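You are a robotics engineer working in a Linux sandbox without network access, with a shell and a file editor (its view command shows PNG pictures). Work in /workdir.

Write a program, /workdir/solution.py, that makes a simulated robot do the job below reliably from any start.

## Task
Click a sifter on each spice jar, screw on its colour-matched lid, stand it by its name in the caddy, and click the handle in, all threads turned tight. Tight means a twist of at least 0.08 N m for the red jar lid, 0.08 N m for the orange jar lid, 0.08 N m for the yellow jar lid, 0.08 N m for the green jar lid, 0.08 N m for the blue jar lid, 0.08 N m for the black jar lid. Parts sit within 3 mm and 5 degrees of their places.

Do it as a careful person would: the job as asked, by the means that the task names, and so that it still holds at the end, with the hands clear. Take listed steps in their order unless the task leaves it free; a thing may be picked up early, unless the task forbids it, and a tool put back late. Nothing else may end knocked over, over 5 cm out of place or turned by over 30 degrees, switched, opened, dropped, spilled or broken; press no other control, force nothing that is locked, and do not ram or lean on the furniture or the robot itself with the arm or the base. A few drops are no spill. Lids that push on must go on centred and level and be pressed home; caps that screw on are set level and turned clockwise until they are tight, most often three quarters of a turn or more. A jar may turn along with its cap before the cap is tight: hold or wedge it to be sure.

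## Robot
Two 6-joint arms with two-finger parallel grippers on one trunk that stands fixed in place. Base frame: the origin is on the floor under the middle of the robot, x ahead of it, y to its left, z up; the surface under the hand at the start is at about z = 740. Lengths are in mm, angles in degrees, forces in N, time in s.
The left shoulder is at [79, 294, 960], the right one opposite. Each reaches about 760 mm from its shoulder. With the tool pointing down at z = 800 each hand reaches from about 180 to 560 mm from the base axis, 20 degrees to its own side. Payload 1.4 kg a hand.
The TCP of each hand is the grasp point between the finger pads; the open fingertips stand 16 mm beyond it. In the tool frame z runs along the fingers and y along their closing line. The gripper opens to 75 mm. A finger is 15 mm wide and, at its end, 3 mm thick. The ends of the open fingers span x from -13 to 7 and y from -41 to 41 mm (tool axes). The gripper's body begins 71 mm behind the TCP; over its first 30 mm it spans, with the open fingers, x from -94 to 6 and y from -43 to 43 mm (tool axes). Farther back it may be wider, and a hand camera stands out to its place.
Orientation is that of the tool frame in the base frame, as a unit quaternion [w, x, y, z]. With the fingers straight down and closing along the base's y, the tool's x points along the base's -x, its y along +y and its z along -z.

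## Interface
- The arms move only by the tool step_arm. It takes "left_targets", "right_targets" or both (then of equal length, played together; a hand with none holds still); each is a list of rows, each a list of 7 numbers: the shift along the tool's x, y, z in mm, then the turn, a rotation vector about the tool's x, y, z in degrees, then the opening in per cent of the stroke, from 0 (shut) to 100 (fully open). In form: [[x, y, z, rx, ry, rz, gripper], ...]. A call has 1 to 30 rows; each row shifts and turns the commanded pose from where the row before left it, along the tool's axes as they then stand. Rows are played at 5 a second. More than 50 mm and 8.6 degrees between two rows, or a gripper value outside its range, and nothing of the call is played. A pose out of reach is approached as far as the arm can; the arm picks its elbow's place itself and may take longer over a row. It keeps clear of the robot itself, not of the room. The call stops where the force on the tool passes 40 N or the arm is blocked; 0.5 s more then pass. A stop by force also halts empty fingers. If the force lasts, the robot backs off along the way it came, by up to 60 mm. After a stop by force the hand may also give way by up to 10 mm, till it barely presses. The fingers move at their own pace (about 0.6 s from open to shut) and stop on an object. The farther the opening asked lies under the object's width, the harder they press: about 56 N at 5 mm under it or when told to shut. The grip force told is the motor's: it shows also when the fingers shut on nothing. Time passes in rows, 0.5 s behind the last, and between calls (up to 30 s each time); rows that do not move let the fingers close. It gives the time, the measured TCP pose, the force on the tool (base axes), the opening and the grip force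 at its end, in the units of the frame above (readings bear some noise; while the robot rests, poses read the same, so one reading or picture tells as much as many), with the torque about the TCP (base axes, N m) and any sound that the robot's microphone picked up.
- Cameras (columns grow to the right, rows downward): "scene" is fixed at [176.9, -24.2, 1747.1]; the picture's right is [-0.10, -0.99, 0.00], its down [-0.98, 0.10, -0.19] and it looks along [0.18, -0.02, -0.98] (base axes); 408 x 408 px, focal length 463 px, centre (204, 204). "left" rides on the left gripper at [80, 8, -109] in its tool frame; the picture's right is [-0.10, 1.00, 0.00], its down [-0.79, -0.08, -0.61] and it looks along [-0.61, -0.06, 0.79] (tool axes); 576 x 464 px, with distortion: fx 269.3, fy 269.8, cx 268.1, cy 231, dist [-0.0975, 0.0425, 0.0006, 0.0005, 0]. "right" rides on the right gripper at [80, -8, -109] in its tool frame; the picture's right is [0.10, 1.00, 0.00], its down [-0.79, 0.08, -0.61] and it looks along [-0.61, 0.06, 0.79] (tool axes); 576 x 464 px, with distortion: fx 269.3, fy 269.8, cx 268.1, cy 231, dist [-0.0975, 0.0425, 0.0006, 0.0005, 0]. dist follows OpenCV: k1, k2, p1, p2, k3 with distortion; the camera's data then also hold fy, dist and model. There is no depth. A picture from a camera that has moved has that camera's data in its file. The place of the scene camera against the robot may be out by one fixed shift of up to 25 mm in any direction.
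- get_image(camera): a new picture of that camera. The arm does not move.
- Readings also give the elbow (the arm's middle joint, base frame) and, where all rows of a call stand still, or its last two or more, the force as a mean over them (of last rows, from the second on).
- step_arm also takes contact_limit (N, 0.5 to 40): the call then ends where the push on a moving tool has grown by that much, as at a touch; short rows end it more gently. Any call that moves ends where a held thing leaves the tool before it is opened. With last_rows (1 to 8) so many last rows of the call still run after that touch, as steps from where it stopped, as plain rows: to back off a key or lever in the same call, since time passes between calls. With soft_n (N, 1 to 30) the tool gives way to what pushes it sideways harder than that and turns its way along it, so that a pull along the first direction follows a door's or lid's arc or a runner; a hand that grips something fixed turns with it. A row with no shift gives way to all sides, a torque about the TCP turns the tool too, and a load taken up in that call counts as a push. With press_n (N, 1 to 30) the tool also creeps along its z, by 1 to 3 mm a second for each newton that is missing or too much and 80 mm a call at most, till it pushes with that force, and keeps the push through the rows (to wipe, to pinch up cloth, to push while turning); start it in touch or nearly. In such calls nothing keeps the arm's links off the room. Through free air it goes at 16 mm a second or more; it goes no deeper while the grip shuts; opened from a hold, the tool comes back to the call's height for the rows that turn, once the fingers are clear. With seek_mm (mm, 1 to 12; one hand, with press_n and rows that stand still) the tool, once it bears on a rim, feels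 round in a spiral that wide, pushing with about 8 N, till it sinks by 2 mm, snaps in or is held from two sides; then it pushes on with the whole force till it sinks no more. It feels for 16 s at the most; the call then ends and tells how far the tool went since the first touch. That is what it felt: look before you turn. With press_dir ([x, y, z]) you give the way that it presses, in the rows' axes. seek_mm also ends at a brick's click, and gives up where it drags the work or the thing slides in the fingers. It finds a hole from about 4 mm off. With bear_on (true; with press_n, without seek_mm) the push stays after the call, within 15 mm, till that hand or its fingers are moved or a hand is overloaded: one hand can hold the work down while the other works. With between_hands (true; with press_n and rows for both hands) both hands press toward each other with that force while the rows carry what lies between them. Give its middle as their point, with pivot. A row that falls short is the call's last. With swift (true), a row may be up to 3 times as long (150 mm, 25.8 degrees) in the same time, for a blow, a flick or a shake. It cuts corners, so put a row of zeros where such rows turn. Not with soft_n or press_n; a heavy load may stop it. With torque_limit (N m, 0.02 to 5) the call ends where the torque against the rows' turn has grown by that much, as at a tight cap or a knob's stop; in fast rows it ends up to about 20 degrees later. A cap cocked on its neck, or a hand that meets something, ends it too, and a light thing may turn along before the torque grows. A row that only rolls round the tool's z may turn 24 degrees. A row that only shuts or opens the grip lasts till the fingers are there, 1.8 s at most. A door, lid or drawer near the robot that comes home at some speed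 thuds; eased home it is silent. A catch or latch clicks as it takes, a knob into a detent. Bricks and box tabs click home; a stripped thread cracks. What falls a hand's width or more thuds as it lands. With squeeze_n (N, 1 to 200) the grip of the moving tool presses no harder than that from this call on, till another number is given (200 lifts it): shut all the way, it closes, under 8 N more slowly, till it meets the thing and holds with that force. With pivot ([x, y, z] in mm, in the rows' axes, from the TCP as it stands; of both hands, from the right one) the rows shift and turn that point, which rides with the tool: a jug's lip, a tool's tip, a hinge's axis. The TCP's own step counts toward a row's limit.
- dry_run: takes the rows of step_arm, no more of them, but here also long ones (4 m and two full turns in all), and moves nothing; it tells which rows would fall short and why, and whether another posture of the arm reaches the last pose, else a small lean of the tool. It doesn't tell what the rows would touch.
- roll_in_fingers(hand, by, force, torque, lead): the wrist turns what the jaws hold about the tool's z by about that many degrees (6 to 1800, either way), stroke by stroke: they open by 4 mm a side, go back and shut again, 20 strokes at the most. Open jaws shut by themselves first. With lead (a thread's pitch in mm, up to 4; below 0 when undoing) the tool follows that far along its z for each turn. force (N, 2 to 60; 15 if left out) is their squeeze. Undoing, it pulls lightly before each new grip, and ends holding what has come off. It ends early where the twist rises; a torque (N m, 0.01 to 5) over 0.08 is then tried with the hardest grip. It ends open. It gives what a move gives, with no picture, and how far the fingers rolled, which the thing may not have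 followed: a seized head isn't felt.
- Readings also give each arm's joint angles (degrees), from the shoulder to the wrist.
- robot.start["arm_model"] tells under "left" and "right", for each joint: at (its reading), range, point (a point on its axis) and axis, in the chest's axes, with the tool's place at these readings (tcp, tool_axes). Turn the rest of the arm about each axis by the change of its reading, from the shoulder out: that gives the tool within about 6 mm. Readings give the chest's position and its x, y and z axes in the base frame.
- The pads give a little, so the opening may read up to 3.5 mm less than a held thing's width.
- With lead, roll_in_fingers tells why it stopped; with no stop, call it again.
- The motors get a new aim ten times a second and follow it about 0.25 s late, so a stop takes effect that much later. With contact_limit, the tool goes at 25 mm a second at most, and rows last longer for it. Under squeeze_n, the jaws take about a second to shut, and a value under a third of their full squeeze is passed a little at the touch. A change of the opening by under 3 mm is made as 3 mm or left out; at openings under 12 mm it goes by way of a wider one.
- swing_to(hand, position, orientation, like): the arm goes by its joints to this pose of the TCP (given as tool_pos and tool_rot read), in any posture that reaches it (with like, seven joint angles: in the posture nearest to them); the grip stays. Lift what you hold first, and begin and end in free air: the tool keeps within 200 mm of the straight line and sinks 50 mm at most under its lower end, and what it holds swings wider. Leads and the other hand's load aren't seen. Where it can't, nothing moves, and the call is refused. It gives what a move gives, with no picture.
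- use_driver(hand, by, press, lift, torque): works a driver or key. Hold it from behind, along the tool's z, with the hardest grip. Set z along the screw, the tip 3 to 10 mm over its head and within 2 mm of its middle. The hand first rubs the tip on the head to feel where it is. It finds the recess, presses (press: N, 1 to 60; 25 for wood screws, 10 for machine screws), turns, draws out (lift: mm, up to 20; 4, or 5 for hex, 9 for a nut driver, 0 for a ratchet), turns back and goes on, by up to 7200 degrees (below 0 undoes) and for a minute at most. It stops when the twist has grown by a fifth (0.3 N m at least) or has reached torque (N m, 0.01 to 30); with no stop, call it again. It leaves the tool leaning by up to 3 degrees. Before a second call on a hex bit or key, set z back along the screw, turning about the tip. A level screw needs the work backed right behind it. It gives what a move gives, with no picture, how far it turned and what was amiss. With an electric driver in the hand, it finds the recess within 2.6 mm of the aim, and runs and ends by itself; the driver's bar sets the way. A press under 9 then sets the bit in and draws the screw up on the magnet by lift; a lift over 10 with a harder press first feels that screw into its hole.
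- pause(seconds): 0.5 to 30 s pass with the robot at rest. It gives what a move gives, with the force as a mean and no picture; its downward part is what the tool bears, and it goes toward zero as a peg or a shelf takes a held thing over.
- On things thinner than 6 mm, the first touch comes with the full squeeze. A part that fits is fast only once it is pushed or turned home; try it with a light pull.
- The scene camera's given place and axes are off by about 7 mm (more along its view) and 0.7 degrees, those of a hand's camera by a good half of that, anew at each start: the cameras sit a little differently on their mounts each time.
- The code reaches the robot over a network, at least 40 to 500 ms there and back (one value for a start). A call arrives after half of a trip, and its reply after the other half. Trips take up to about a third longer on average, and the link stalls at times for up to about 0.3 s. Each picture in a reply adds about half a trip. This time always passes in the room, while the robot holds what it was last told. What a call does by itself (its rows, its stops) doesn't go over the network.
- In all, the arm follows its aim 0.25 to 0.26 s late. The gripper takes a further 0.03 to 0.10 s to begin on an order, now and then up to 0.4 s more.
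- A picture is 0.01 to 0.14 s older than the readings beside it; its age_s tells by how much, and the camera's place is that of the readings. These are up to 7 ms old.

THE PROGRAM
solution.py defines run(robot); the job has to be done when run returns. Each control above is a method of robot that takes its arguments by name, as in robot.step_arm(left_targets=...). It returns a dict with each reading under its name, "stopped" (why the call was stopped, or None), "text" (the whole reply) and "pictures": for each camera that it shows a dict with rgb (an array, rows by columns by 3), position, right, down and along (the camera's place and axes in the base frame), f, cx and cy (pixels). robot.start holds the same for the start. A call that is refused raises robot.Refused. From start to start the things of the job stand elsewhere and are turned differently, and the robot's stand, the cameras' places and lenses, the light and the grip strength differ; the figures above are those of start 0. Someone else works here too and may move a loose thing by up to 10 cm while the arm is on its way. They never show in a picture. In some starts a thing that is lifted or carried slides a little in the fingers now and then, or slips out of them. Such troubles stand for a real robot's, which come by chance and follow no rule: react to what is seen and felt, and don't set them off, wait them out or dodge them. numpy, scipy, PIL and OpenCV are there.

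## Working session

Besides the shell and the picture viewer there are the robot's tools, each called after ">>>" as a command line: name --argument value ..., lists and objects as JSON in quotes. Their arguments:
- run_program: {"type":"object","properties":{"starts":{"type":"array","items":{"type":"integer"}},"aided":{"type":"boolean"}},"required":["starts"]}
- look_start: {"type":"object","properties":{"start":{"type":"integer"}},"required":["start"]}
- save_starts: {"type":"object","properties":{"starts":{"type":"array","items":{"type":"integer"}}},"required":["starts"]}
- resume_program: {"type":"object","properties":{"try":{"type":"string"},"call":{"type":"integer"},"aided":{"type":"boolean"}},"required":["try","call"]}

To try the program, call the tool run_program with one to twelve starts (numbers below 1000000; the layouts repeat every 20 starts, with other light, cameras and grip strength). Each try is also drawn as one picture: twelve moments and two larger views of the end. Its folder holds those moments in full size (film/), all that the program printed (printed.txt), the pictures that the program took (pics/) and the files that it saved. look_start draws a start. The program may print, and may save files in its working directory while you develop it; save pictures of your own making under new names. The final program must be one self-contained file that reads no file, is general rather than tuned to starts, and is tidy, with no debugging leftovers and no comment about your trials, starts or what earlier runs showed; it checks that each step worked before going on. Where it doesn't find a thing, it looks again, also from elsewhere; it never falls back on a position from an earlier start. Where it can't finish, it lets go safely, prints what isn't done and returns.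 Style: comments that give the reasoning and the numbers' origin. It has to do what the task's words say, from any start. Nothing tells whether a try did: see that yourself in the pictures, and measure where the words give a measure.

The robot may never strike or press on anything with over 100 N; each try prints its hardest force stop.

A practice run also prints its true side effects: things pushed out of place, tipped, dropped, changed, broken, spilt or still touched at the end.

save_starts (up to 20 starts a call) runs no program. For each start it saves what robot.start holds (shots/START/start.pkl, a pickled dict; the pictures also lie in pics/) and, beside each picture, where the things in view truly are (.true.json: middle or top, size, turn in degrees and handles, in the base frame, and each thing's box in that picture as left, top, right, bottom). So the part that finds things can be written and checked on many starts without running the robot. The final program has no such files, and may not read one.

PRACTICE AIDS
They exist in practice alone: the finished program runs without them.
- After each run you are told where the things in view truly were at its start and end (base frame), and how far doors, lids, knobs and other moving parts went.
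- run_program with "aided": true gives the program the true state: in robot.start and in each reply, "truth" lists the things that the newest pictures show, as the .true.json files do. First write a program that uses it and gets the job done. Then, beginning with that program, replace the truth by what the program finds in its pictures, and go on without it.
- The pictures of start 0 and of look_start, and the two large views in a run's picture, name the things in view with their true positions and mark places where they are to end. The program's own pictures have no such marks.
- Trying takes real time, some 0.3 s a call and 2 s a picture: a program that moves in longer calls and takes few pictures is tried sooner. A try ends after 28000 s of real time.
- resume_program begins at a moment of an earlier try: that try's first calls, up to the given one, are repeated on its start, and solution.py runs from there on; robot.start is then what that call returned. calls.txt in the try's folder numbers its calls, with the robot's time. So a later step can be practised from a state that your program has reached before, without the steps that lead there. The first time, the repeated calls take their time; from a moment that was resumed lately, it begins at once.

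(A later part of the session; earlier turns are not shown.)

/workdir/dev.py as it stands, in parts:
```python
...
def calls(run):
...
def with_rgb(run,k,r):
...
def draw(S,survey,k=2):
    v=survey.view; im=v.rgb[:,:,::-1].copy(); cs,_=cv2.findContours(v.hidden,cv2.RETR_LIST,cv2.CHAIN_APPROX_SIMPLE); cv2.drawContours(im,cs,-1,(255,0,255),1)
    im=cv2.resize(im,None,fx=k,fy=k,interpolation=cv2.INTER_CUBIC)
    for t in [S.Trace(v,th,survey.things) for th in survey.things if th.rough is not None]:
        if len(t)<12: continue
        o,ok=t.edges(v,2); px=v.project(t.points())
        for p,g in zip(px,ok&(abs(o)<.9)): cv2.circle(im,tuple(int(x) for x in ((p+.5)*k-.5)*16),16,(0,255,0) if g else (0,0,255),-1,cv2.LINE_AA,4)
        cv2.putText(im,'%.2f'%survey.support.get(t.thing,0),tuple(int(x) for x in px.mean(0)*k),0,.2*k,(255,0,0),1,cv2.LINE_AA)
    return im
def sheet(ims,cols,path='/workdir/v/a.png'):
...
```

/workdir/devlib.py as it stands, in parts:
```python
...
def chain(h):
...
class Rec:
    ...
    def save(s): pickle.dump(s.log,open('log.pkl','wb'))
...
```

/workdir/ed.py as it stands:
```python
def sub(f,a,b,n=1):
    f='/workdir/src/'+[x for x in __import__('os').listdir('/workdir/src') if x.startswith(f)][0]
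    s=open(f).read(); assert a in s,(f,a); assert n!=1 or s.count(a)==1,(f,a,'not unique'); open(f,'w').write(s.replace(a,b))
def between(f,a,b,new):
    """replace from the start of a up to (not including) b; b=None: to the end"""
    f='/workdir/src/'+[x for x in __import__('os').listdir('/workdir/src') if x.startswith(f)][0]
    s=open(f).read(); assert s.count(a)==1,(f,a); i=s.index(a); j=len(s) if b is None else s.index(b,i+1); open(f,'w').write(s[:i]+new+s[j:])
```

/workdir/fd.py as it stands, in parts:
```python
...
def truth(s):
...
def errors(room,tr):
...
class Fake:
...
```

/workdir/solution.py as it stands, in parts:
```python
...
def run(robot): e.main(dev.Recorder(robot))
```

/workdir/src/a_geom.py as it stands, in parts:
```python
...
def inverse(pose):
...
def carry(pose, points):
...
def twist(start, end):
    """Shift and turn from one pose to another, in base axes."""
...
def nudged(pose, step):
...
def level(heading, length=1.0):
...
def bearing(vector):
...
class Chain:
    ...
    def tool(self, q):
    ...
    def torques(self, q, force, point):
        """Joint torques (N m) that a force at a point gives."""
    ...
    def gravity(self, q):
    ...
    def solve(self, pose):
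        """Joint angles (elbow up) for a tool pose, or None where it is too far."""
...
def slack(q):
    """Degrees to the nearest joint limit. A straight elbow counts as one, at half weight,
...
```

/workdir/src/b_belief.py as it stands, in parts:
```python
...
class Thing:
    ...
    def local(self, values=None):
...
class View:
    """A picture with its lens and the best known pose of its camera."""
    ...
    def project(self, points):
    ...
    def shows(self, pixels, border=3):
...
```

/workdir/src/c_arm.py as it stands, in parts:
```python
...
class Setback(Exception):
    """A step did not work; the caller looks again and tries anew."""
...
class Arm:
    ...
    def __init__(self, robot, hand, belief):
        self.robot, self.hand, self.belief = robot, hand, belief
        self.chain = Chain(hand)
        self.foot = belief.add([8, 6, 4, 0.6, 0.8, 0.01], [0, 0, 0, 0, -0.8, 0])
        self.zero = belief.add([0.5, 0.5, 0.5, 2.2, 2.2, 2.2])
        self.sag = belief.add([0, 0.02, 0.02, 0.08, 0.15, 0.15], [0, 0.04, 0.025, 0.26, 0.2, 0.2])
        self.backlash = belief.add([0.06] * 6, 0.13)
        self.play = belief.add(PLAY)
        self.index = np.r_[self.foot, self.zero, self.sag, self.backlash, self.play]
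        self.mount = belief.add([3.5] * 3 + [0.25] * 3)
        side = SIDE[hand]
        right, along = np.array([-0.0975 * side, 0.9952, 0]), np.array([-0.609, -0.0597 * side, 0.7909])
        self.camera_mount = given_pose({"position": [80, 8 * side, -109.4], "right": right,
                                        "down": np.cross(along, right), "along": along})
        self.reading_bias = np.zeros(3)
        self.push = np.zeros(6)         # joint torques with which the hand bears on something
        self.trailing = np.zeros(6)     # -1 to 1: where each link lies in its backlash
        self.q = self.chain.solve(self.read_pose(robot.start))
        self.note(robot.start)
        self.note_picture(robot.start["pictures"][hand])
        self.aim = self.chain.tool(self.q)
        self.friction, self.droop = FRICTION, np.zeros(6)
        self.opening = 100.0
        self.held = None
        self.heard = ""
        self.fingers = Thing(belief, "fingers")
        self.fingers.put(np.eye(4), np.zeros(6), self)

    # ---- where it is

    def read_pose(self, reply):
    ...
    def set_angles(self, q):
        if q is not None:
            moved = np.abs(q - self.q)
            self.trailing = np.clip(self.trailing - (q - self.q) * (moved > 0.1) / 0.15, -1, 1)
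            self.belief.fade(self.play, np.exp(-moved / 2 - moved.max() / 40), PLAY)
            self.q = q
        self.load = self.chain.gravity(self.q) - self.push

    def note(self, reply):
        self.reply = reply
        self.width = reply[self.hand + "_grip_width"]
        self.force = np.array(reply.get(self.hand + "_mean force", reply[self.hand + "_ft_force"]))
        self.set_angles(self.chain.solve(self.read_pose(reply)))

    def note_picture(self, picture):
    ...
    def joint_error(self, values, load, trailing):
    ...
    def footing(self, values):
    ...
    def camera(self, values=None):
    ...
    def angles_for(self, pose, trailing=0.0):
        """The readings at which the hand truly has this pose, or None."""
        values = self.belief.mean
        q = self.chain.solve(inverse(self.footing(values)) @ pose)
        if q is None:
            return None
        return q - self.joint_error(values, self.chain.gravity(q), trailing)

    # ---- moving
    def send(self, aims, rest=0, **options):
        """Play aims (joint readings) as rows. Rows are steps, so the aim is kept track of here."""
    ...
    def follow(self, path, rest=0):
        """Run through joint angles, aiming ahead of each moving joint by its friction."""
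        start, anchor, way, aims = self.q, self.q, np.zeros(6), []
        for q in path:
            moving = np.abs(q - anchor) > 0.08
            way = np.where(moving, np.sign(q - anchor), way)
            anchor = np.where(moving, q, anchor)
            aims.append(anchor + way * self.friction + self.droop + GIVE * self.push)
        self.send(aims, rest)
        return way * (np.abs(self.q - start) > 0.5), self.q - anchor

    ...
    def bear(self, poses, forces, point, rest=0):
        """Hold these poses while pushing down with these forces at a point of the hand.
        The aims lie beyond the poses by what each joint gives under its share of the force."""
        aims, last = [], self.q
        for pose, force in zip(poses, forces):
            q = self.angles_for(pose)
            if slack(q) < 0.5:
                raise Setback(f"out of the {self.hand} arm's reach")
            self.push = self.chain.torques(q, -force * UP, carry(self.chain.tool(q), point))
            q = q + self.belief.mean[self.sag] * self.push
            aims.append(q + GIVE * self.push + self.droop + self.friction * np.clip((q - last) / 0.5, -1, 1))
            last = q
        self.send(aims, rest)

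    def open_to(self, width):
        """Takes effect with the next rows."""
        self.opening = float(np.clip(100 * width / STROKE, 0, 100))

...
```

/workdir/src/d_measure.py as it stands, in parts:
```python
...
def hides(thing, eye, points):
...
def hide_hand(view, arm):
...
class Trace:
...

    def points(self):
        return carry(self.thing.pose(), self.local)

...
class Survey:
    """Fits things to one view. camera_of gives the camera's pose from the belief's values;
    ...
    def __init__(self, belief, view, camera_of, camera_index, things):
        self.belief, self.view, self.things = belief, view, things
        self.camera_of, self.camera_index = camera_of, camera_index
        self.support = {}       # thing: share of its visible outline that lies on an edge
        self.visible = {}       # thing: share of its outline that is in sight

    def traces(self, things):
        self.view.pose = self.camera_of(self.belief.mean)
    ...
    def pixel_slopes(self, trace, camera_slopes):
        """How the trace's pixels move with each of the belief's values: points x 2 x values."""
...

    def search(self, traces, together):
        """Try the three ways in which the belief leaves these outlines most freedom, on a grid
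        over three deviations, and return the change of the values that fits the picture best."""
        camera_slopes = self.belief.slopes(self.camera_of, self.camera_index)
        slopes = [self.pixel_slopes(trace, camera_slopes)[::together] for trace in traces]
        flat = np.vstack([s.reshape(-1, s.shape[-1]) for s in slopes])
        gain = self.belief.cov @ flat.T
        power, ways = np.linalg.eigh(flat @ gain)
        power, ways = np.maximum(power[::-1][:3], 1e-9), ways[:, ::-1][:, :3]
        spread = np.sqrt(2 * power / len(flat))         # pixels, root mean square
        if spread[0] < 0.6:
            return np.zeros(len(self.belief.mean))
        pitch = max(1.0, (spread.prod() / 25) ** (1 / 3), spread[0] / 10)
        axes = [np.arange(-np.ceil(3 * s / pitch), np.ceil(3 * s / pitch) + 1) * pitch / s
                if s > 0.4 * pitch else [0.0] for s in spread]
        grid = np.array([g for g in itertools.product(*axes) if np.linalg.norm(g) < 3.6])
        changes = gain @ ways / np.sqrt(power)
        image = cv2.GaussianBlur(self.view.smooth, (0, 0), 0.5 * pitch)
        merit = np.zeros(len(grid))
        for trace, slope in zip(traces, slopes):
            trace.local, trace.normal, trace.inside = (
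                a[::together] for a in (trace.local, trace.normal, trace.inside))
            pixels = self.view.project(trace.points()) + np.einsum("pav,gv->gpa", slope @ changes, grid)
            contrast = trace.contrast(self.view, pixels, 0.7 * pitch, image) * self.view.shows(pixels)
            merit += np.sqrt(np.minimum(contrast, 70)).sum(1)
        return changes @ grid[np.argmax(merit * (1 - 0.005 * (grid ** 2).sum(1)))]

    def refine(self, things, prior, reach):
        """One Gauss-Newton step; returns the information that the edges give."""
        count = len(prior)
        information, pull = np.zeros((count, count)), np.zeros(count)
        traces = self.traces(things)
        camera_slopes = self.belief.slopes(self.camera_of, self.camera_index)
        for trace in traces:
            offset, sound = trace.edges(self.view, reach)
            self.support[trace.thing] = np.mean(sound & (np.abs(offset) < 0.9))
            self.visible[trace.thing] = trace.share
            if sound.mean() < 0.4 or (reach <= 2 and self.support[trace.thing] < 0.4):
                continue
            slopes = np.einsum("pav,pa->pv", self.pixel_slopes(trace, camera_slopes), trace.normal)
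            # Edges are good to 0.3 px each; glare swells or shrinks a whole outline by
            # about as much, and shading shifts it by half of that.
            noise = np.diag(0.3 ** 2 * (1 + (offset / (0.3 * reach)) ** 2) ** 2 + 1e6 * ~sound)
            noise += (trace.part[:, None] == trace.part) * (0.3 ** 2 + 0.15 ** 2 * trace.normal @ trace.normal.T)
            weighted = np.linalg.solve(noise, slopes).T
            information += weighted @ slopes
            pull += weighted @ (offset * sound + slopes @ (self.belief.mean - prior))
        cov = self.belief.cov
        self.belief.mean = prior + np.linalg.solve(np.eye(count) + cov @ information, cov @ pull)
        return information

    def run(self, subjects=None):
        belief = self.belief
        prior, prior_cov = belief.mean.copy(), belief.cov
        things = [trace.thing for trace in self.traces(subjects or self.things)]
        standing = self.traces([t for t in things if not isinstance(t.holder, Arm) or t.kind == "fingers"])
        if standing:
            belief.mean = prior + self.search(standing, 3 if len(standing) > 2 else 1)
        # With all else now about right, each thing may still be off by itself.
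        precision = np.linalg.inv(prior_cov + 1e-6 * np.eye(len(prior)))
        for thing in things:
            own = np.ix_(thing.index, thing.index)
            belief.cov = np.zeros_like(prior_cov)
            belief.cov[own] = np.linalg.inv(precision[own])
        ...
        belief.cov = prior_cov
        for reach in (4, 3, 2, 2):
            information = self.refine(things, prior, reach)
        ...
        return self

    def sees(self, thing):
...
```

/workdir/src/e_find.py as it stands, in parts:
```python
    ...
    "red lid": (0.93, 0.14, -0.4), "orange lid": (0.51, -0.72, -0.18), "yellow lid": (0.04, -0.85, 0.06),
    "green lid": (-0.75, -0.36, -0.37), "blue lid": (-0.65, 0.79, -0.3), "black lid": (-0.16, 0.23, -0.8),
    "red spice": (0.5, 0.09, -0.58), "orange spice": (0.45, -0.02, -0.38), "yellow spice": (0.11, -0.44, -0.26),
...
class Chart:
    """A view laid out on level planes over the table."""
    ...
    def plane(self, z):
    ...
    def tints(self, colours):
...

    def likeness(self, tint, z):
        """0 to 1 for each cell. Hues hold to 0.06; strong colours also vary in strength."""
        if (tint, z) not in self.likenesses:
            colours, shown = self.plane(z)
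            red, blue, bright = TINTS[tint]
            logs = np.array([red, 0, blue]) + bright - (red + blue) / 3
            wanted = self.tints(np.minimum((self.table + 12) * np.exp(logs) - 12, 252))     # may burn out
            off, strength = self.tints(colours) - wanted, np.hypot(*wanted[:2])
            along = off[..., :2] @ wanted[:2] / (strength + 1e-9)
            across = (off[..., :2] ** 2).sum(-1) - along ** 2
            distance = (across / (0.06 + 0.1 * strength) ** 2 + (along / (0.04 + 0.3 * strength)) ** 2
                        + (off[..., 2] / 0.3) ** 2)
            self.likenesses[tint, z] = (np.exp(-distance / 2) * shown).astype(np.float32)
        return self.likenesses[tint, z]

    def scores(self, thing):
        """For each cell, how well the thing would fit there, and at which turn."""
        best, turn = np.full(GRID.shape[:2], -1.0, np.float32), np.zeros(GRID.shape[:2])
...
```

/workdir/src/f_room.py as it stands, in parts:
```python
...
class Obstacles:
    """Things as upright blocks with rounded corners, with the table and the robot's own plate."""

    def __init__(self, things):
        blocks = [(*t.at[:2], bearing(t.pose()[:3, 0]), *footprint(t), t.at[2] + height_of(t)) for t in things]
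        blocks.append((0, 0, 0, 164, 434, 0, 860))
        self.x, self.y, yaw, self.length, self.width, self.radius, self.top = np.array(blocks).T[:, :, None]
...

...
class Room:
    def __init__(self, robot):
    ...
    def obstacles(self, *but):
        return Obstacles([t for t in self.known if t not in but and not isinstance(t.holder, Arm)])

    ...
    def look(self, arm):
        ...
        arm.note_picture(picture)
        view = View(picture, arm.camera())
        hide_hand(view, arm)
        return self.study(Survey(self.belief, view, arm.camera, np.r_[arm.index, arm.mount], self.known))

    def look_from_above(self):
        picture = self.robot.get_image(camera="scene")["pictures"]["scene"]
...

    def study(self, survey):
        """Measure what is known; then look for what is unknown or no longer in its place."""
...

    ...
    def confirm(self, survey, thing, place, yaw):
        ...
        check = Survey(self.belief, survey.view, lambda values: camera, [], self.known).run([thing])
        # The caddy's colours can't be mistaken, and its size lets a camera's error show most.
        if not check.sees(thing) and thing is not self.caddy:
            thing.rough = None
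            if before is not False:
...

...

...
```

```bash
cd /workdir && python3 - <<'EOF'
from ed import *
between('e','    def likeness(','    def scores(','''    def likeness(self, tint, z):
        """0 to 1 for each cell. Hues hold to 0.06; strong colours also vary in strength."""
        if (tint, z) not in self.likenesses:
            colours, shown = self.plane(z)
            red, blue, bright = TINTS[tint]
            expected = (self.table + 12) * np.exp(np.array([red, 0, blue]) + bright - (red + blue) / 3) - 12
            distances = []
            for wanted in self.tints(np.array([expected, np.minimum(expected, 252)])):      # it may burn out
                off, strength = self.tints(colours) - wanted, np.hypot(*wanted[:2])
                along = off[..., :2] @ wanted[:2] / (strength + 1e-9)
                across = (off[..., :2] ** 2).sum(-1) - along ** 2
                distances.append(across / (0.06 + 0.1 * strength) ** 2 + (along / (0.05 + 0.3 * strength)) ** 2
                                 + (off[..., 2] / 0.35) ** 2)
            self.likenesses[tint, z] = (np.exp(-np.minimum(*distances) / 2) * shown).astype(np.float32)
        return self.likenesses[tint, z]

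''')
sub('e','"black lid": (-0.16, 0.23, -0.8)','"black lid": (-0.17, 0.23, -0.72)')
sub('f','''        if not check.sees(thing) and thing is not self.caddy:
''','''        if check.support.get(thing, 0) < {"caddy": 0.3, "jar": 0.58}.get(thing.kind, 0.66):
''')
sub('f','''        # The caddy's colours can't be mistaken, and its size lets a camera's error show most.
''','''        # The caddy's colours can't be mistaken, and glass has fainter edges than the rest.
''')
EOF
python3 fd.py | cut -c1-170
```

```text
0 2.9s shift [-2.49 14.86] max [ 5.29 61.89 90.42] unknown ['blue jar', 'yellow jar', 'orange lid', 'sifter', 'sifter'] stand (array([572.94, 194.22]), 85, np.float64(0.7
1 2.7s shift [-6.5   8.04] max [8.29 8.35 9.19] unknown [] stand (array([664.12, 246.6 ]), 81, np.float64(0.84))
2 2.6s shift [ 0.02 -3.78] max [  1.22 102.6  108.86] unknown ['green lid', 'black lid', 'red lid', 'sifter', 'sifter'] stand (array([634.41, 234.79]), 59, np.float64(0.8
3 2.4s shift [12.34 -5.4 ] max [8.23 8.23 8.95] unknown [] stand (array([606.9 , 157.81]), 83, np.float64(0.88))
4 2.7s shift [-0.87 -0.26] max [ 13.81  78.5  122.1 ] unknown ['yellow jar', 'red lid', 'orange lid', 'sifter', 'sifter'] stand (array([632.75, 128.32]), 120, np.float64(
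5 2.3s shift [14.65 -8.34] max [2.53 2.96 3.37] unknown [] stand (array([723.59, -67.91]), 59, np.float64(0.94))
6 2.2s shift [-0.96 20.28] max [4.01 4.2  4.7 ] unknown [] stand (array([566.72, 154.96]), 79, np.float64(0.91))
7 2.3s shift [ 1.51 19.21] max [4.62 4.96 5.07] unknown [] stand (array([583.05, 125.06]), 63, np.float64(0.84))
8 2.2s shift [1.58 5.09] max [3.11 3.64 4.04] unknown [] stand (array([609.18,  85.57]), 73, np.float64(0.88))
9 2.4s shift [10.09  7.27] max [6.21 6.36 7.15] unknown [] stand (array([606.35, 252.85]), 104, np.float64(0.81))
10 3.0s shift [4.48 8.9 ] max [ 13.32  92.59 100.25] unknown ['yellow jar', 'red lid', 'sifter', 'sifter'] stand (array([606.2 , 149.22]), 103, np.float64(0.78))
11 2.4s shift [-0.71  6.56] max [ 12.92  73.06 113.74] unknown ['sifter', 'sifter', 'sifter'] stand (array([567.35, 232.25]), 55, np.float64(0.75))
12 2.1s shift [23.77  2.23] max [ 79.27 107.22 195.05] unknown ['stand', 'handle', 'orange jar', 'yellow jar', 'green lid', 'black lid', 'yellow lid', 'sifter', 'sifter',
13 2.2s shift [-11.53   1.8 ] max [7.8  8.5  9.21] unknown [] stand (array([716.73, 198.89]), 85, np.float64(0.97))
14 2.4s shift [ 4.32 -5.38] max [8.48 9.14 9.29] unknown [] stand (array([654.6 , 225.44]), 88, np.float64(0.84))
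15 2.4s shift [ 2.89 12.03] max [0.95 1.07 1.15] unknown [] stand (array([613.3 , 202.16]), 107, np.float64(0.97))
16 2.3s shift [-0.96 10.12] max [ 9.08 10.61 10.62] unknown [] stand (array([557.53, 264.41]), 77, np.float64(0.88))
17 2.1s shift [-14.87   6.02] max [6.99 7.89 8.16] unknown [] stand (array([617.69, 197.17]), 89, np.float64(0.84))
18 2.1s shift [-13.17  -9.32] max [3.17 3.2  3.93] unknown ['red lid', 'orange lid'] stand (array([586.95, 235.39]), 81, np.float64(0.91))
19 2.3s shift [5.58 6.18] max [6.64 6.92 9.35] unknown [] stand (array([606.78, 141.47]), 92, np.float64(0.78))
```

```bash
cd /workdir && cat > t2.py <<'EOF'
from fd import *
ims=[]
for s in (3,5,7,8,13,14,15,16):
    r=f'012_start{s}'; c=calls(r); F=Fake(with_rgb(r,-1,c[0][2]),None); room=Room(F); k=-1; A={a.hand:a for a in room.arms}; out=''
    for name,kw,rep in c[1:]:
        if name=='step_arm': A['left' if 'left_targets' in kw else 'right'].note(rep)
        else:
            k+=1; F.pic=with_rgb(r,k,rep)['pictures'][kw['camera']]; t=time.time()
            sv=room.look_from_above() if kw['camera']=='scene' else room.look(A[kw['camera']])
            e=errors(room,truth(s)); m=np.nanmedian(e,0); d=np.linalg.norm(e-m,axis=1); sup=[sv.support[t] for t in sv.support if sv.visible[t]>.5]
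            out+=' | %s %.1f sup %.2f/%.2f n%d %s %.1fs'%(m.round(),d.max(),np.median(sup),min(sup),len(sup),[str(t) for t in room.missed],time.time()-t)
            if k in(1,2): ims.append(draw(S,sv,1.4 ))
    print(s,out, twist(room.handle.rough,room.handle.local()))
sheet([ims[i] for i in (0,1,3,8,9,11)],3)
EOF
sed -i 's/for x in ((p+.5)\*k-.5)\*16),16,/for x in ((p+.5)*k-.5)*16),int(8*k),/' dev.py; python3 t2.py
```

```text
3  | [12. -5.] 9.0 sup 0.93/0.71 n20 [] 2.7s | [ 7. -1.] 4.4 sup 0.93/0.76 n14 [] 0.6s | [ 6. -5.] 3.0 sup 0.84/0.75 n8 [] 0.4s | [ 7. -4.] 4.3 sup 0.80/0.75 n5 [] 0.2s | [ 7. -4.] 4.3 sup 0.98/0.63 n9 [] 0.3s [-0.04 -0.25  0.45 -1.32  0.43  0.25]
5  | [15. -8.] 3.4 sup 0.95/0.73 n20 [] 2.4s | [6. 1.] 0.9 sup 0.92/0.70 n12 [] 0.5s | [3. 0.] 1.0 sup 0.96/0.82 n11 [] 0.3s | [2. 1.] 1.1 sup 0.90/0.66 n10 [] 0.3s | [ 2. -1.] 0.6 sup 1.00/0.97 n9 [] 0.3s [-0.47 -0.07  0.73 -1.98 -0.08  0.2 ]
7  | [ 2. 19.] 5.1 sup 0.90/0.62 n20 [] 3.1s | [4. 7.] 6.7 sup 0.98/0.22 n14 ['black jar'] 1.2s | [4. 0.] 5.1 sup 0.78/0.63 n7 [] 0.4s | [4. 3.] 3.2 sup 0.87/0.74 n6 [] 0.2s | [4. 3.] 1.8 sup 1.00/0.82 n9 [] 0.3s [-0.14 -0.57  0.24 -1.38  0.39  0.15]
8  | [2. 5.] 4.0 sup 0.93/0.72 n20 [] 2.2s | [10.  4.] 2.2 sup 0.97/0.70 n15 [] 0.6s | [6. 3.] 1.2 sup 0.87/0.75 n10 [] 0.3s | [7. 2.] 1.1 sup 0.87/0.74 n8 [] 0.3s | [7. 3.] 1.1 sup 0.97/0.72 n9 [] 0.3s [-0.46 -0.33 -0.38 -1.43  0.46  0.24]
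13  | [-12.   2.] 9.2 sup 0.96/0.69 n20 [] 2.4s | [ 1. -9.] 4.1 sup 0.97/0.33 n15 ['blue jar'] 0.7s | [  6. -14.] 2.9 sup 0.81/0.69 n10 [] 0.4s | [ 11. -13.] 5.3 sup 0.78/0.72 n4 [] 0.2s | [12. -8.] 4.3 sup 1.00/0.88 n8 [] 0.3s [ 0.04 -0.24  0.81 -0.63  0.39  0.27]
14  | [ 4. -5.] 9.3 sup 0.94/0.71 n20 [] 2.5s | [6. 5.] 17.4 sup 0.86/0.18 n15 ['caddy'] 1.5s | [3. 6.] 10.9 sup 0.86/0.71 n10 [] 0.3s | [8. 6.] 10.4 sup 0.78/0.73 n6 [] 0.2s | [6. 7.] 11.4 sup 1.00/0.90 n7 [] 0.3s [ 0.09 -0.24  0.81 -0.74  0.75  0.25]
15  | [ 3. 12.] 1.1 sup 0.94/0.66 n20 [] 2.3s | [8. 3.] 3.4 sup 1.00/0.72 n14 [] 0.6s | [ 2. -0.] 1.9 sup 0.90/0.74 n10 [] 0.3s | [1. 5.] 2.3 sup 0.82/0.73 n6 [] 0.2s | [0. 5.] 2.0 sup 1.00/0.89 n11 [] 0.3s [ 0.05 -0.21  0.77  0.1   0.82  0.32]
16  | [-1. 10.] 10.6 sup 0.95/0.64 n20 [] 2.1s | [ 9. -4.] 1.5 sup 1.00/0.69 n15 [] 0.6s | [ 9. -5.] 2.3 sup 0.83/0.78 n8 [] 0.3s | [10. -2.] 1.2 sup 0.85/0.79 n5 [] 0.2s | [ 9. -1.] 1.5 sup 1.00/0.87 n11 [] 0.3s [-0.25 -0.64 -0.02 -2.04 -0.    0.06]
```

View /workdir/v/a.png

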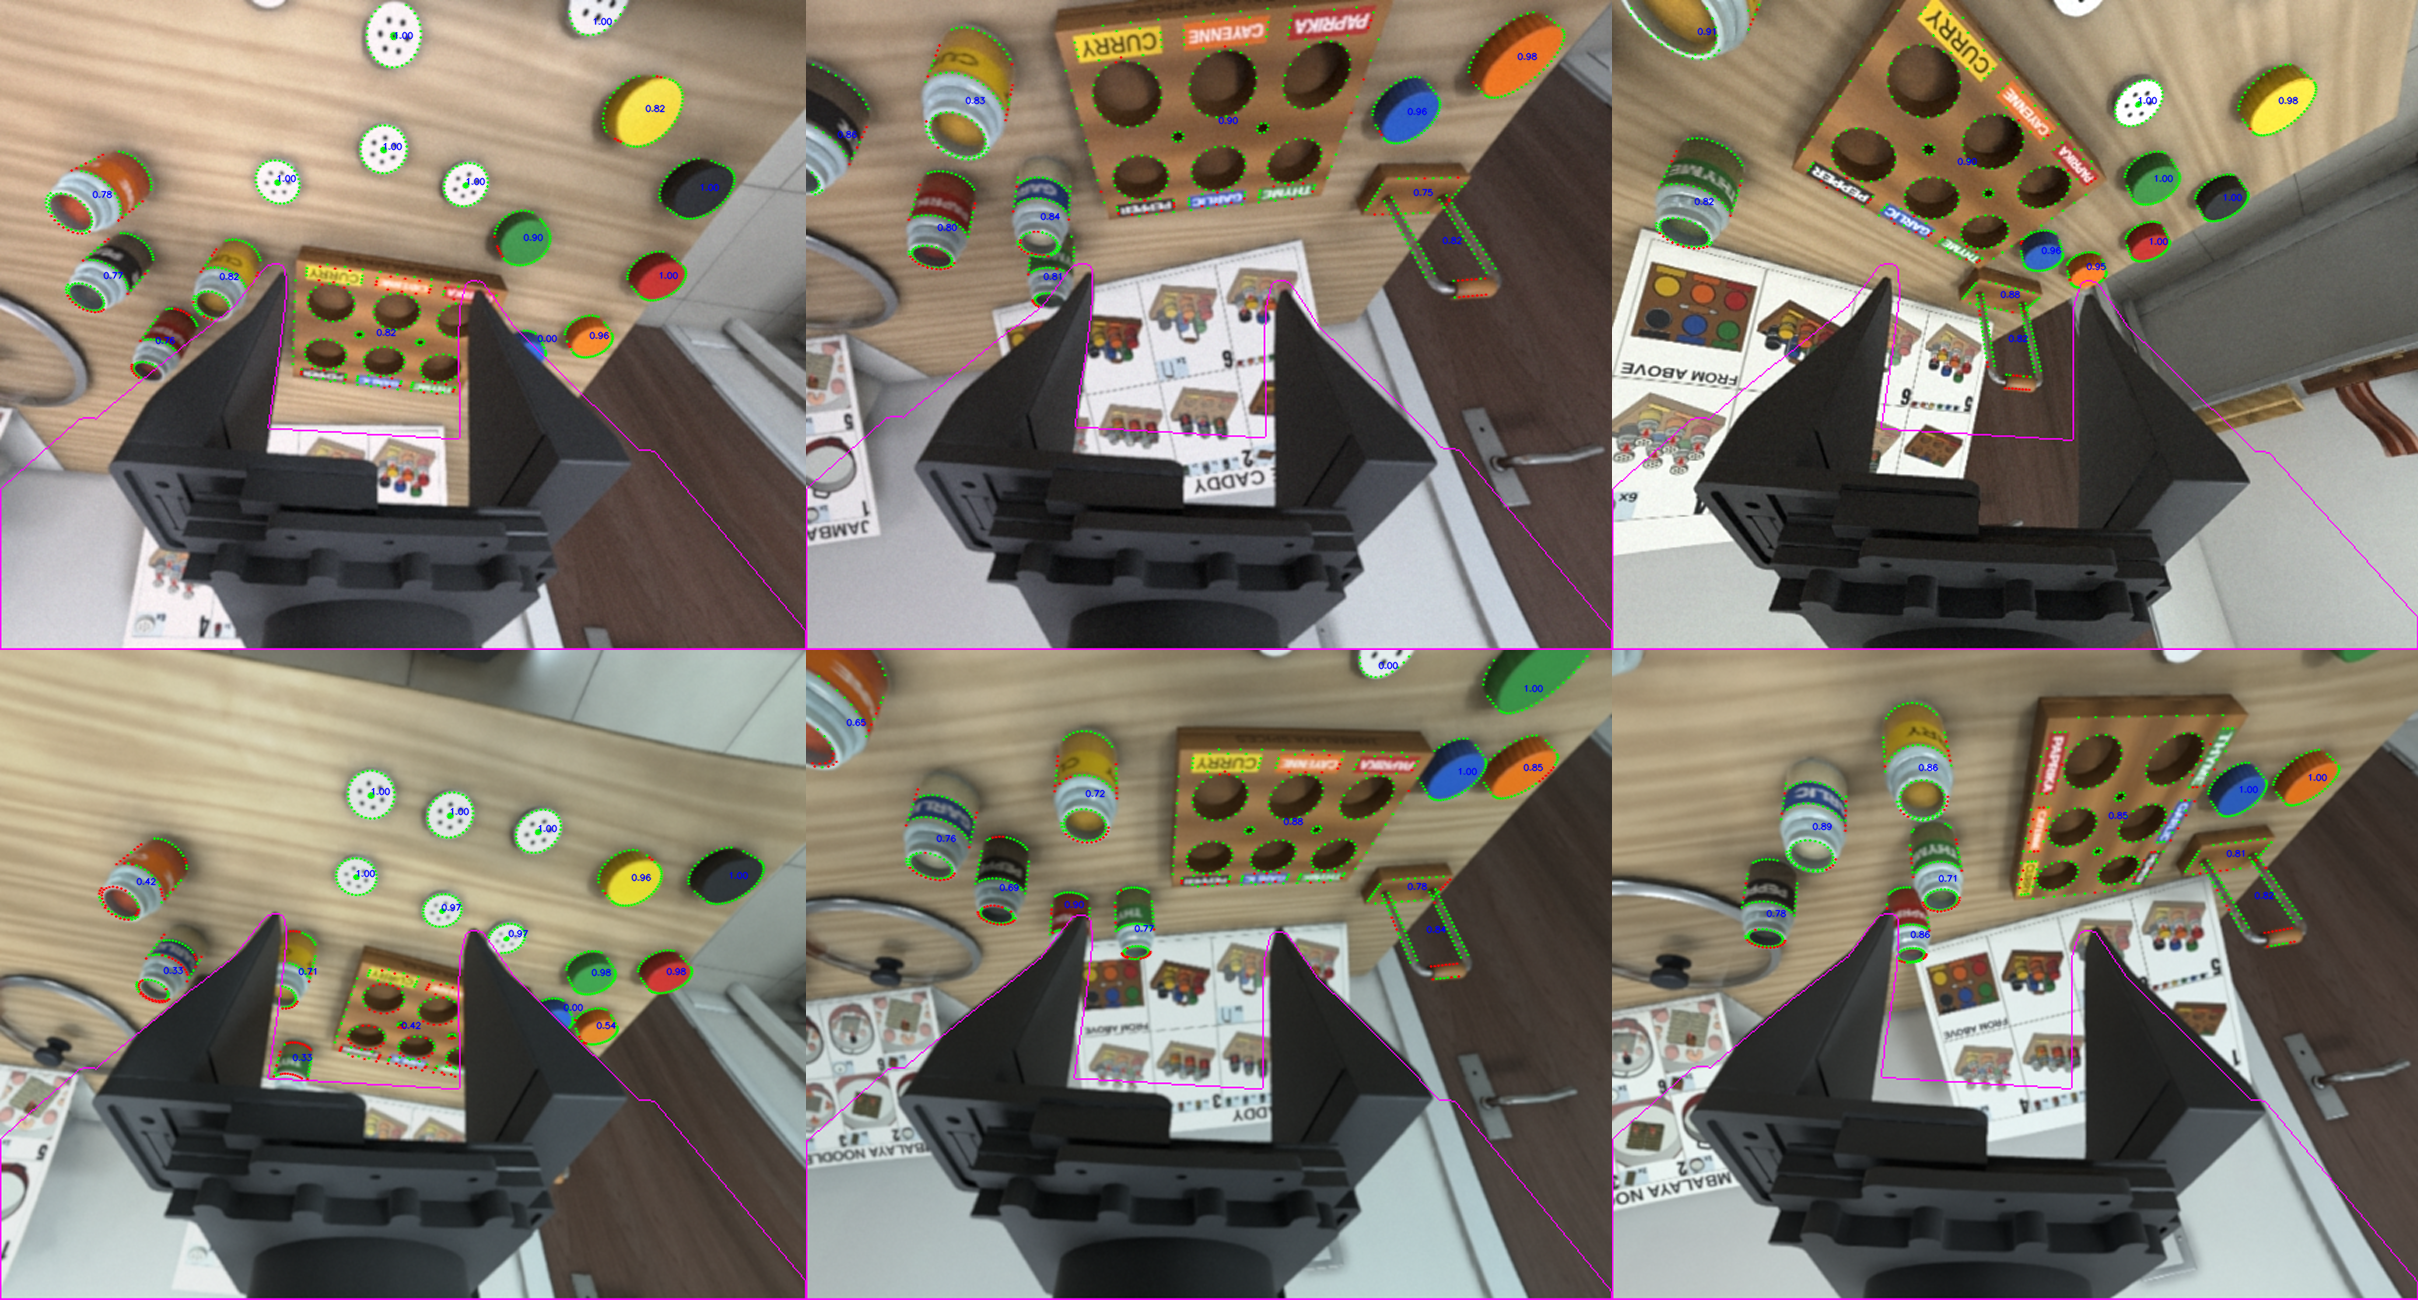

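```bash
cd /workdir && python3 - <<'EOF'
from ed import *
between('d','    def search(','    def refine(','''    def merits(self, trace, shifts, blur):
        """How well the outline lies on edges after each of these shifts (pixels) of its points."""
        if blur not in self.blurred:
            self.blurred[blur] = cv2.GaussianBlur(self.view.smooth, (0, 0), 0.5 * blur)
        pixels = self.view.project(trace.points()) + shifts
        contrast = trace.contrast(self.view, pixels, 0.7 * blur, self.blurred[blur]) * self.view.shows(pixels)
        return np.sqrt(np.minimum(contrast, 70)).sum(1)

    def search(self, things):
        """Try the three ways in which the belief leaves these outlines most freedom, on a grid
        over three deviations, and go to where they fit the picture best."""
        traces = [trace.thinned(3 if len(things) > 2 else 1) for trace in self.traces(things)]
        if not traces:
            return
        camera_slopes = self.belief.slopes(self.camera_of, self.camera_index)
        slopes = [self.pixel_slopes(trace, camera_slopes) for trace in traces]
        flat = np.vstack([s.reshape(-1, s.shape[-1]) for s in slopes])
        gain = self.belief.cov @ flat.T
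        power, ways = np.linalg.eigh(flat @ gain)
        power, ways = np.maximum(power[::-1][:3], 1e-9), ways[:, ::-1][:, :3]
        spread = np.sqrt(2 * power / len(flat))         # pixels, root mean square
        pitch = max(1.0, (spread.prod() / 25) ** (1 / 3), spread[0] / 10)
        axes = [np.arange(-np.ceil(3 * s / pitch), np.ceil(3 * s / pitch) + 1) * pitch / s
                if s > 0.4 * pitch else [0.0] for s in spread]
        grid = np.array([g for g in itertools.product(*axes) if np.linalg.norm(g) < 3.6])
        changes = gain @ ways / np.sqrt(power)
        merit = sum(self.merits(trace, np.einsum("pav,gv->gpa", slope @ changes, grid), pitch)
                    for trace, slope in zip(traces, slopes))
        self.belief.mean = self.belief.mean + changes @ grid[np.argmax(merit * (1 - 0.005 * (grid ** 2).sum(1)))]

    def align(self, things, prior, most):
        """Slide each outline by itself to its best fit, by so many pixels at most, and move the
        belief to where most of them agree."""
        cov, rows, shifts = self.belief.cov, [], []
        camera_slopes = self.belief.slopes(self.camera_of, self.camera_index)
        for trace in self.traces(things):
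            slope = self.pixel_slopes(trace, camera_slopes).mean(0)
            reach = int(min(most, 3 * np.sqrt(np.trace(slope @ cov @ slope.T)) + 1))
            grid = np.array(list(itertools.product(range(-reach, reach + 1), repeat=2)), float)
            merit = self.merits(trace, grid[:, None], 1.5) * (1 - 0.05 * (grid ** 2).sum(1) / reach ** 2)
            rows.append(slope)
            shifts.append(grid[merit.argmax()] + slope @ (self.belief.mean - prior))
        if rows:
            rows, shifts = np.vstack(rows), np.concatenate(shifts)
            noise = np.full(len(shifts), 2.0)
            for _ in range(5):
                change = cov @ rows.T @ np.linalg.solve(rows @ cov @ rows.T + np.diag(noise), shifts)
                noise = 0.5 + np.repeat(((shifts - rows @ change) ** 2).reshape(-1, 2).sum(1), 2)
            self.belief.mean = prior + change

''')
between('d','        standing = self.traces(','        for reach in (4, 3, 2, 2):','''        for in_hand in (False, True):
            self.search([thing for thing in things if isinstance(thing.holder, Arm) == in_hand])
        for most in (12, 5):
            self.align(things, prior, most)
''')
sub('d','''        self.visible = {}       # thing: share of its outline that is in sight
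''','''        self.visible = {}       # thing: share of its outline that is in sight
        self.blurred = {}
''')
sub('d','''    def points(self):
''','''    def thinned(self, step):
        self.local, self.normal, self.part, self.inside = (
            values[::step] for values in (self.local, self.normal, self.part, self.inside))
        return self

    def points(self):
''')
sub('f','''        view = View(picture, arm.camera())
        hide_hand(view, arm)
''','''        view = View(picture, arm.camera())
        if arm.finger_sightings < 2 and not arm.held:
            self.sight_fingers(arm, view)
        hide_hand(view, arm)
''')
sub('f','''    def look_from_above(self):''','''    def sight_fingers(self, arm, view):
        """The fingers show how the camera sits on the hand, if what is behind them is bright."""
        before = self.belief.mean.copy(), self.belief.cov.copy()
        survey = Survey(self.belief, view, arm.camera, np.r_[arm.index, arm.mount], [arm.fingers]).run()
        if survey.support.get(arm.fingers, 0) >= 0.85:
            arm.finger_sightings += 1
        else:
            self.belief.mean, self.belief.cov = before
        view.pose = arm.camera()

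    def look_from_above(self):''')
sub('c','''        self.fingers.put(np.eye(4), np.zeros(6), self)
''','''        self.fingers.put(np.eye(4), np.zeros(6), self)
        self.finger_sightings = 0
''')
EOF
sed -i 's/twist(room.handle.rough,room.handle.local()))/A["right"].finger_sightings,room.belief.mean[A["right"].mount])/' t2.py; python3 t2.py
```

```text
3  | [12. -5.] 8.9 sup 0.93/0.72 n19 [] 2.5s | [ 8. -3.] 4.1 sup 0.93/0.72 n14 [] 0.9s | [ 8. -6.] 3.9 sup 0.86/0.78 n7 [] 0.6s | [ 8. -5.] 5.0 sup 0.80/0.73 n5 [] 0.4s | [ 6. -4.] 4.7 sup 0.99/0.86 n8 [] 0.5s 2 [ 2.82 -3.02 -2.57 -0.21 -0.17 -0.2 ]
5  | [15. -8.] 3.3 sup 0.95/0.73 n20 [] 2.4s | [3. 1.] 1.1 sup 0.97/0.69 n13 [] 0.7s | [4. 0.] 1.0 sup 0.96/0.81 n11 [] 0.4s | [ 2. -1.] 0.9 sup 0.90/0.66 n10 [] 0.3s | [ 2. -1.] 0.6 sup 1.00/0.97 n9 [] 0.2s 2 [ 2.36 -0.45  3.06 -0.05 -0.47 -0.07]
7  | [ 2. 19.] 5.1 sup 0.90/0.62 n20 [] 2.3s | [11. -1.] 3.6 sup 0.98/0.74 n15 [] 0.7s | [12. -3.] 3.5 sup 0.85/0.76 n8 [] 0.4s | [12. -3.] 4.3 sup 0.89/0.73 n7 [] 0.2s | [12. -2.] 4.2 sup 0.99/0.77 n10 [] 0.3s 2 [ 5.55 -0.96  0.53 -0.05  0.33 -0.11]
8  | [2. 5.] 4.0 sup 0.94/0.72 n20 [] 2.5s | [8. 1.] 2.0 sup 0.97/0.72 n15 [] 0.7s | [8. 1.] 1.4 sup 0.88/0.80 n10 [] 0.5s | [8. 1.] 1.3 sup 0.84/0.73 n8 [] 0.3s | [7. 1.] 1.2 sup 0.96/0.69 n9 [] 0.3s 2 [ 3.82 -2.89  3.47 -0.23 -0.08  0.2 ]
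13  | [-12.   2.] 9.1 sup 0.95/0.70 n20 [] 2.5s | [ 9. -9.] 4.4 sup 1.00/0.68 n15 [] 0.6s | [ 11. -11.] 4.7 sup 0.80/0.68 n10 [] 0.5s | [ 11. -10.] 6.4 sup 0.81/0.72 n4 [] 0.2s | [ 10. -10.] 6.2 sup 1.00/0.87 n8 [] 0.3s 2 [-1.39  0.73 -3.87 -0.15  0.01  0.28]
14  | [ 4. -5.] 9.3 sup 0.94/0.72 n20 [] 2.5s | [7. 5.] 4.2 sup 1.00/0.73 n15 [] 0.6s | [7. 4.] 2.7 sup 0.85/0.72 n10 [] 0.4s | [8. 4.] 1.8 sup 0.80/0.73 n6 [] 0.2s | [7. 4.] 2.2 sup 1.00/0.89 n8 [] 0.3s 2 [-4.27 -1.42  2.41 -0.2  -0.69  0.  ]
15  | [ 3. 12.] 1.2 sup 0.94/0.67 n20 [] 2.7s | [8. 3.] 3.4 sup 1.00/0.72 n14 [] 0.7s | [3. 3.] 2.0 sup 0.89/0.73 n10 [] 0.5s | [1. 4.] 2.6 sup 0.80/0.73 n6 [] 0.3s | [-0.  5.] 1.8 sup 1.00/0.89 n11 [] 0.3s 2 [ 8.9   2.27 -5.63 -0.01  0.13  0.23]
16  | [-1. 10.] 10.6 sup 0.95/0.61 n20 [] 2.3s | [ 8. -2.] 1.8 sup 1.00/0.69 n16 [] 0.8s | [ 9. -3.] 2.1 sup 0.83/0.78 n8 [] 0.4s | [10. -2.] 1.4 sup 0.86/0.79 n5 [] 0.2s | [ 9. -2.] 1.3 sup 1.00/0.88 n11 [] 0.3s 2 [ 2.27  2.74  0.79  0.08 -0.36 -0.02]
```

```bash
cd /workdir
python3 - <<'EOF'
from ed import *
sub('c','''        self.push = np.zeros(6)         # joint torques with which the hand bears on something
''','''        self.lift = 0.0                 # N upward, on a load; below zero while it presses down
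        self.lift_point = np.zeros(3)   # where, in the tool frame
''')
sub('c','''        self.load = self.chain.gravity(self.q) - self.push
''','''        self.load = self.chain.gravity(self.q) - self.effort(self.q)

    def effort(self, q):
        """The joint torques that the lift takes."""
        if not self.lift:
            return np.zeros(6)
        return self.chain.torques(q, self.lift * UP, carry(self.chain.tool(q), self.lift_point))
''')
sub('c','''        return q - self.joint_error(values, self.chain.gravity(q), trailing)
''','''        return q - self.joint_error(values, self.chain.gravity(q) - self.effort(q), trailing)

    def slack_at(self, pose):
        values = self.belief.mean
        q = self.chain.solve(inverse(self.footing(values)) @ pose)
        return slack(None if q is None else q - values[self.zero])

    def reachable(self, pose):
        """High up, the wrist can't point straight down far out: the pose tipped outward as needed."""
        across = level(bearing(pose[:3, 3] - self.chain.foot) - 90)
        for tip in np.arange(0, 25, 1.5):
            tipped = nudged(pose, np.r_[0, 0, 0, across * tip])
            if self.slack_at(tipped) >= 2.5:
                return tipped
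        return None
''')
sub('c','''                self.push = np.zeros(6)
                self.aim = self.chain.tool(self.q)      # a stop leaves the aim about where the hand is
''','''                self.aim, self.aim_is_sure = self.chain.tool(self.q), False     # about where the hand is
''')
sub('c','''        self.aim = self.chain.tool(self.q)
        self.friction''','''        self.aim, self.aim_is_sure = self.chain.tool(self.q), True
        self.friction''')
sub('c','''self.droop + GIVE * self.push)
        self.send(aims, rest)''','''self.droop + GIVE * self.effort(anchor))
        self.send(aims, rest)''')
between('c','        aims, last = [], self.q\n        for pose, force','    def open_to','''        aims, last, self.lift_point = [], self.q, point
        for pose, force in zip(poses, forces):
            self.lift = -force
            q = self.angles_for(pose)
            if slack(q) < 0.5:
                raise Setback(f"out of the {self.hand} arm's reach")
            aims.append(q + GIVE * self.effort(q) + self.droop + self.friction * np.clip((q - last) / 0.5, -1, 1))
            last = q
        self.send(aims, rest)

    def fix_aim(self):
        """After a stop the aim is known only roughly; a swing to where the hand is sets it anew."""
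        position, orientation, like = (self.reply[self.hand + name] for name in
                                       ("_tool_pos", "_tool_rot", "_joint angles"))
        aim = self.read_pose(self.reply)
        self.note(self.robot.swing_to(hand=self.hand, position=position, orientation=orientation, like=like))
        self.aim, self.aim_is_sure = aim, True

''')
sub('c','''        self.heard = ""
        for first''','''        self.heard = ""
        for first''')
sub('c','''        self.force = np.array(reply.get(self.hand + "_mean force", reply[self.hand + "_ft_force"]))
''','''        self.force = np.array(reply.get(self.hand + "_mean force", reply[self.hand + "_ft_force"]))
        self.twist = reply[self.hand + "_torque"][2]
''')
sub('f','''    def __init__(self, things):
        blocks''','''    def __init__(self, things, plate_shift):
        blocks''')
sub('f','''        blocks.append((0, 0, 0, 164, 434, 0, 860))''','''        blocks.append((plate_shift, 0, 0, 164, 434, 0, 860))''')
sub('f','''        return Obstacles([t for t in self.known if t not in but and not isinstance(t.holder, Arm)])''','''        return Obstacles([t for t in self.known if t not in but and not isinstance(t.holder, Arm)],
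                         max(self.belief.mean[arm.foot[0]] for arm in self.arms))''')
sub('f','''    def study(self, survey):''','''    def map_table(self, view):
        """Where a thing may be set down: among the parts, or on wood 45 mm from all else."""
        points = np.c_[GRID.reshape(-1, 2), np.full(GRID.size // 2, TABLE)]
        wood = ndimage.uniform_filter(Chart(view).likeness("table", 0.0), 3) > 0.35
        taken = np.any([hides(t, view.eye, points) for t in self.known], 0).reshape(wood.shape)
        among = np.zeros(wood.shape, np.uint8)
        cells = np.array([(t.at[:2] - GRID[0, 0])[::-1] / CELL for t in self.known], np.int32)
        cv2.fillConvexPoly(among, cv2.convexHull(cells), 1)
        inner = ndimage.distance_transform_edt(wood | ndimage.binary_dilation(taken | (among > 0), iterations=3))
        regions = ndimage.label((inner * CELL > 45) | (among > 0))[0]
        self.bare = regions == regions[among > 0][0]

    def study(self, survey):''')
EOF
cat > t3.py <<'EOF'
from fd import *
ims=[]
for s in (3,5,7,8,13,14,15,16):
    r=f'012_start{s}'; c=calls(r); room=Room(Fake(with_rgb(r,-1,c[0][2]),with_rgb(r,0,[x for x in c if x[0]=='get_image'][0][2])['pictures']['scene'])); sv=room.look_from_above(); room.map_table(sv.view)
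    im=sv.view.rgb[:,:,::-1].copy(); px=sv.view.project(np.c_[GRID[room.bare],np.full(room.bare.sum(),740.)]).astype(int).clip(0,407); m=np.zeros((408,408),bool); m[px[:,1],px[:,0]]=1; m=ndimage.binary_closing(m); im[m]=im[m]*.7+[0,70,0]; ims.append(im)
    np.save(f'/tmp/bare{s}.npy',room.bare)
sheet(ims,4)
EOF
python3 t3.py
```

```text
(no output)
```

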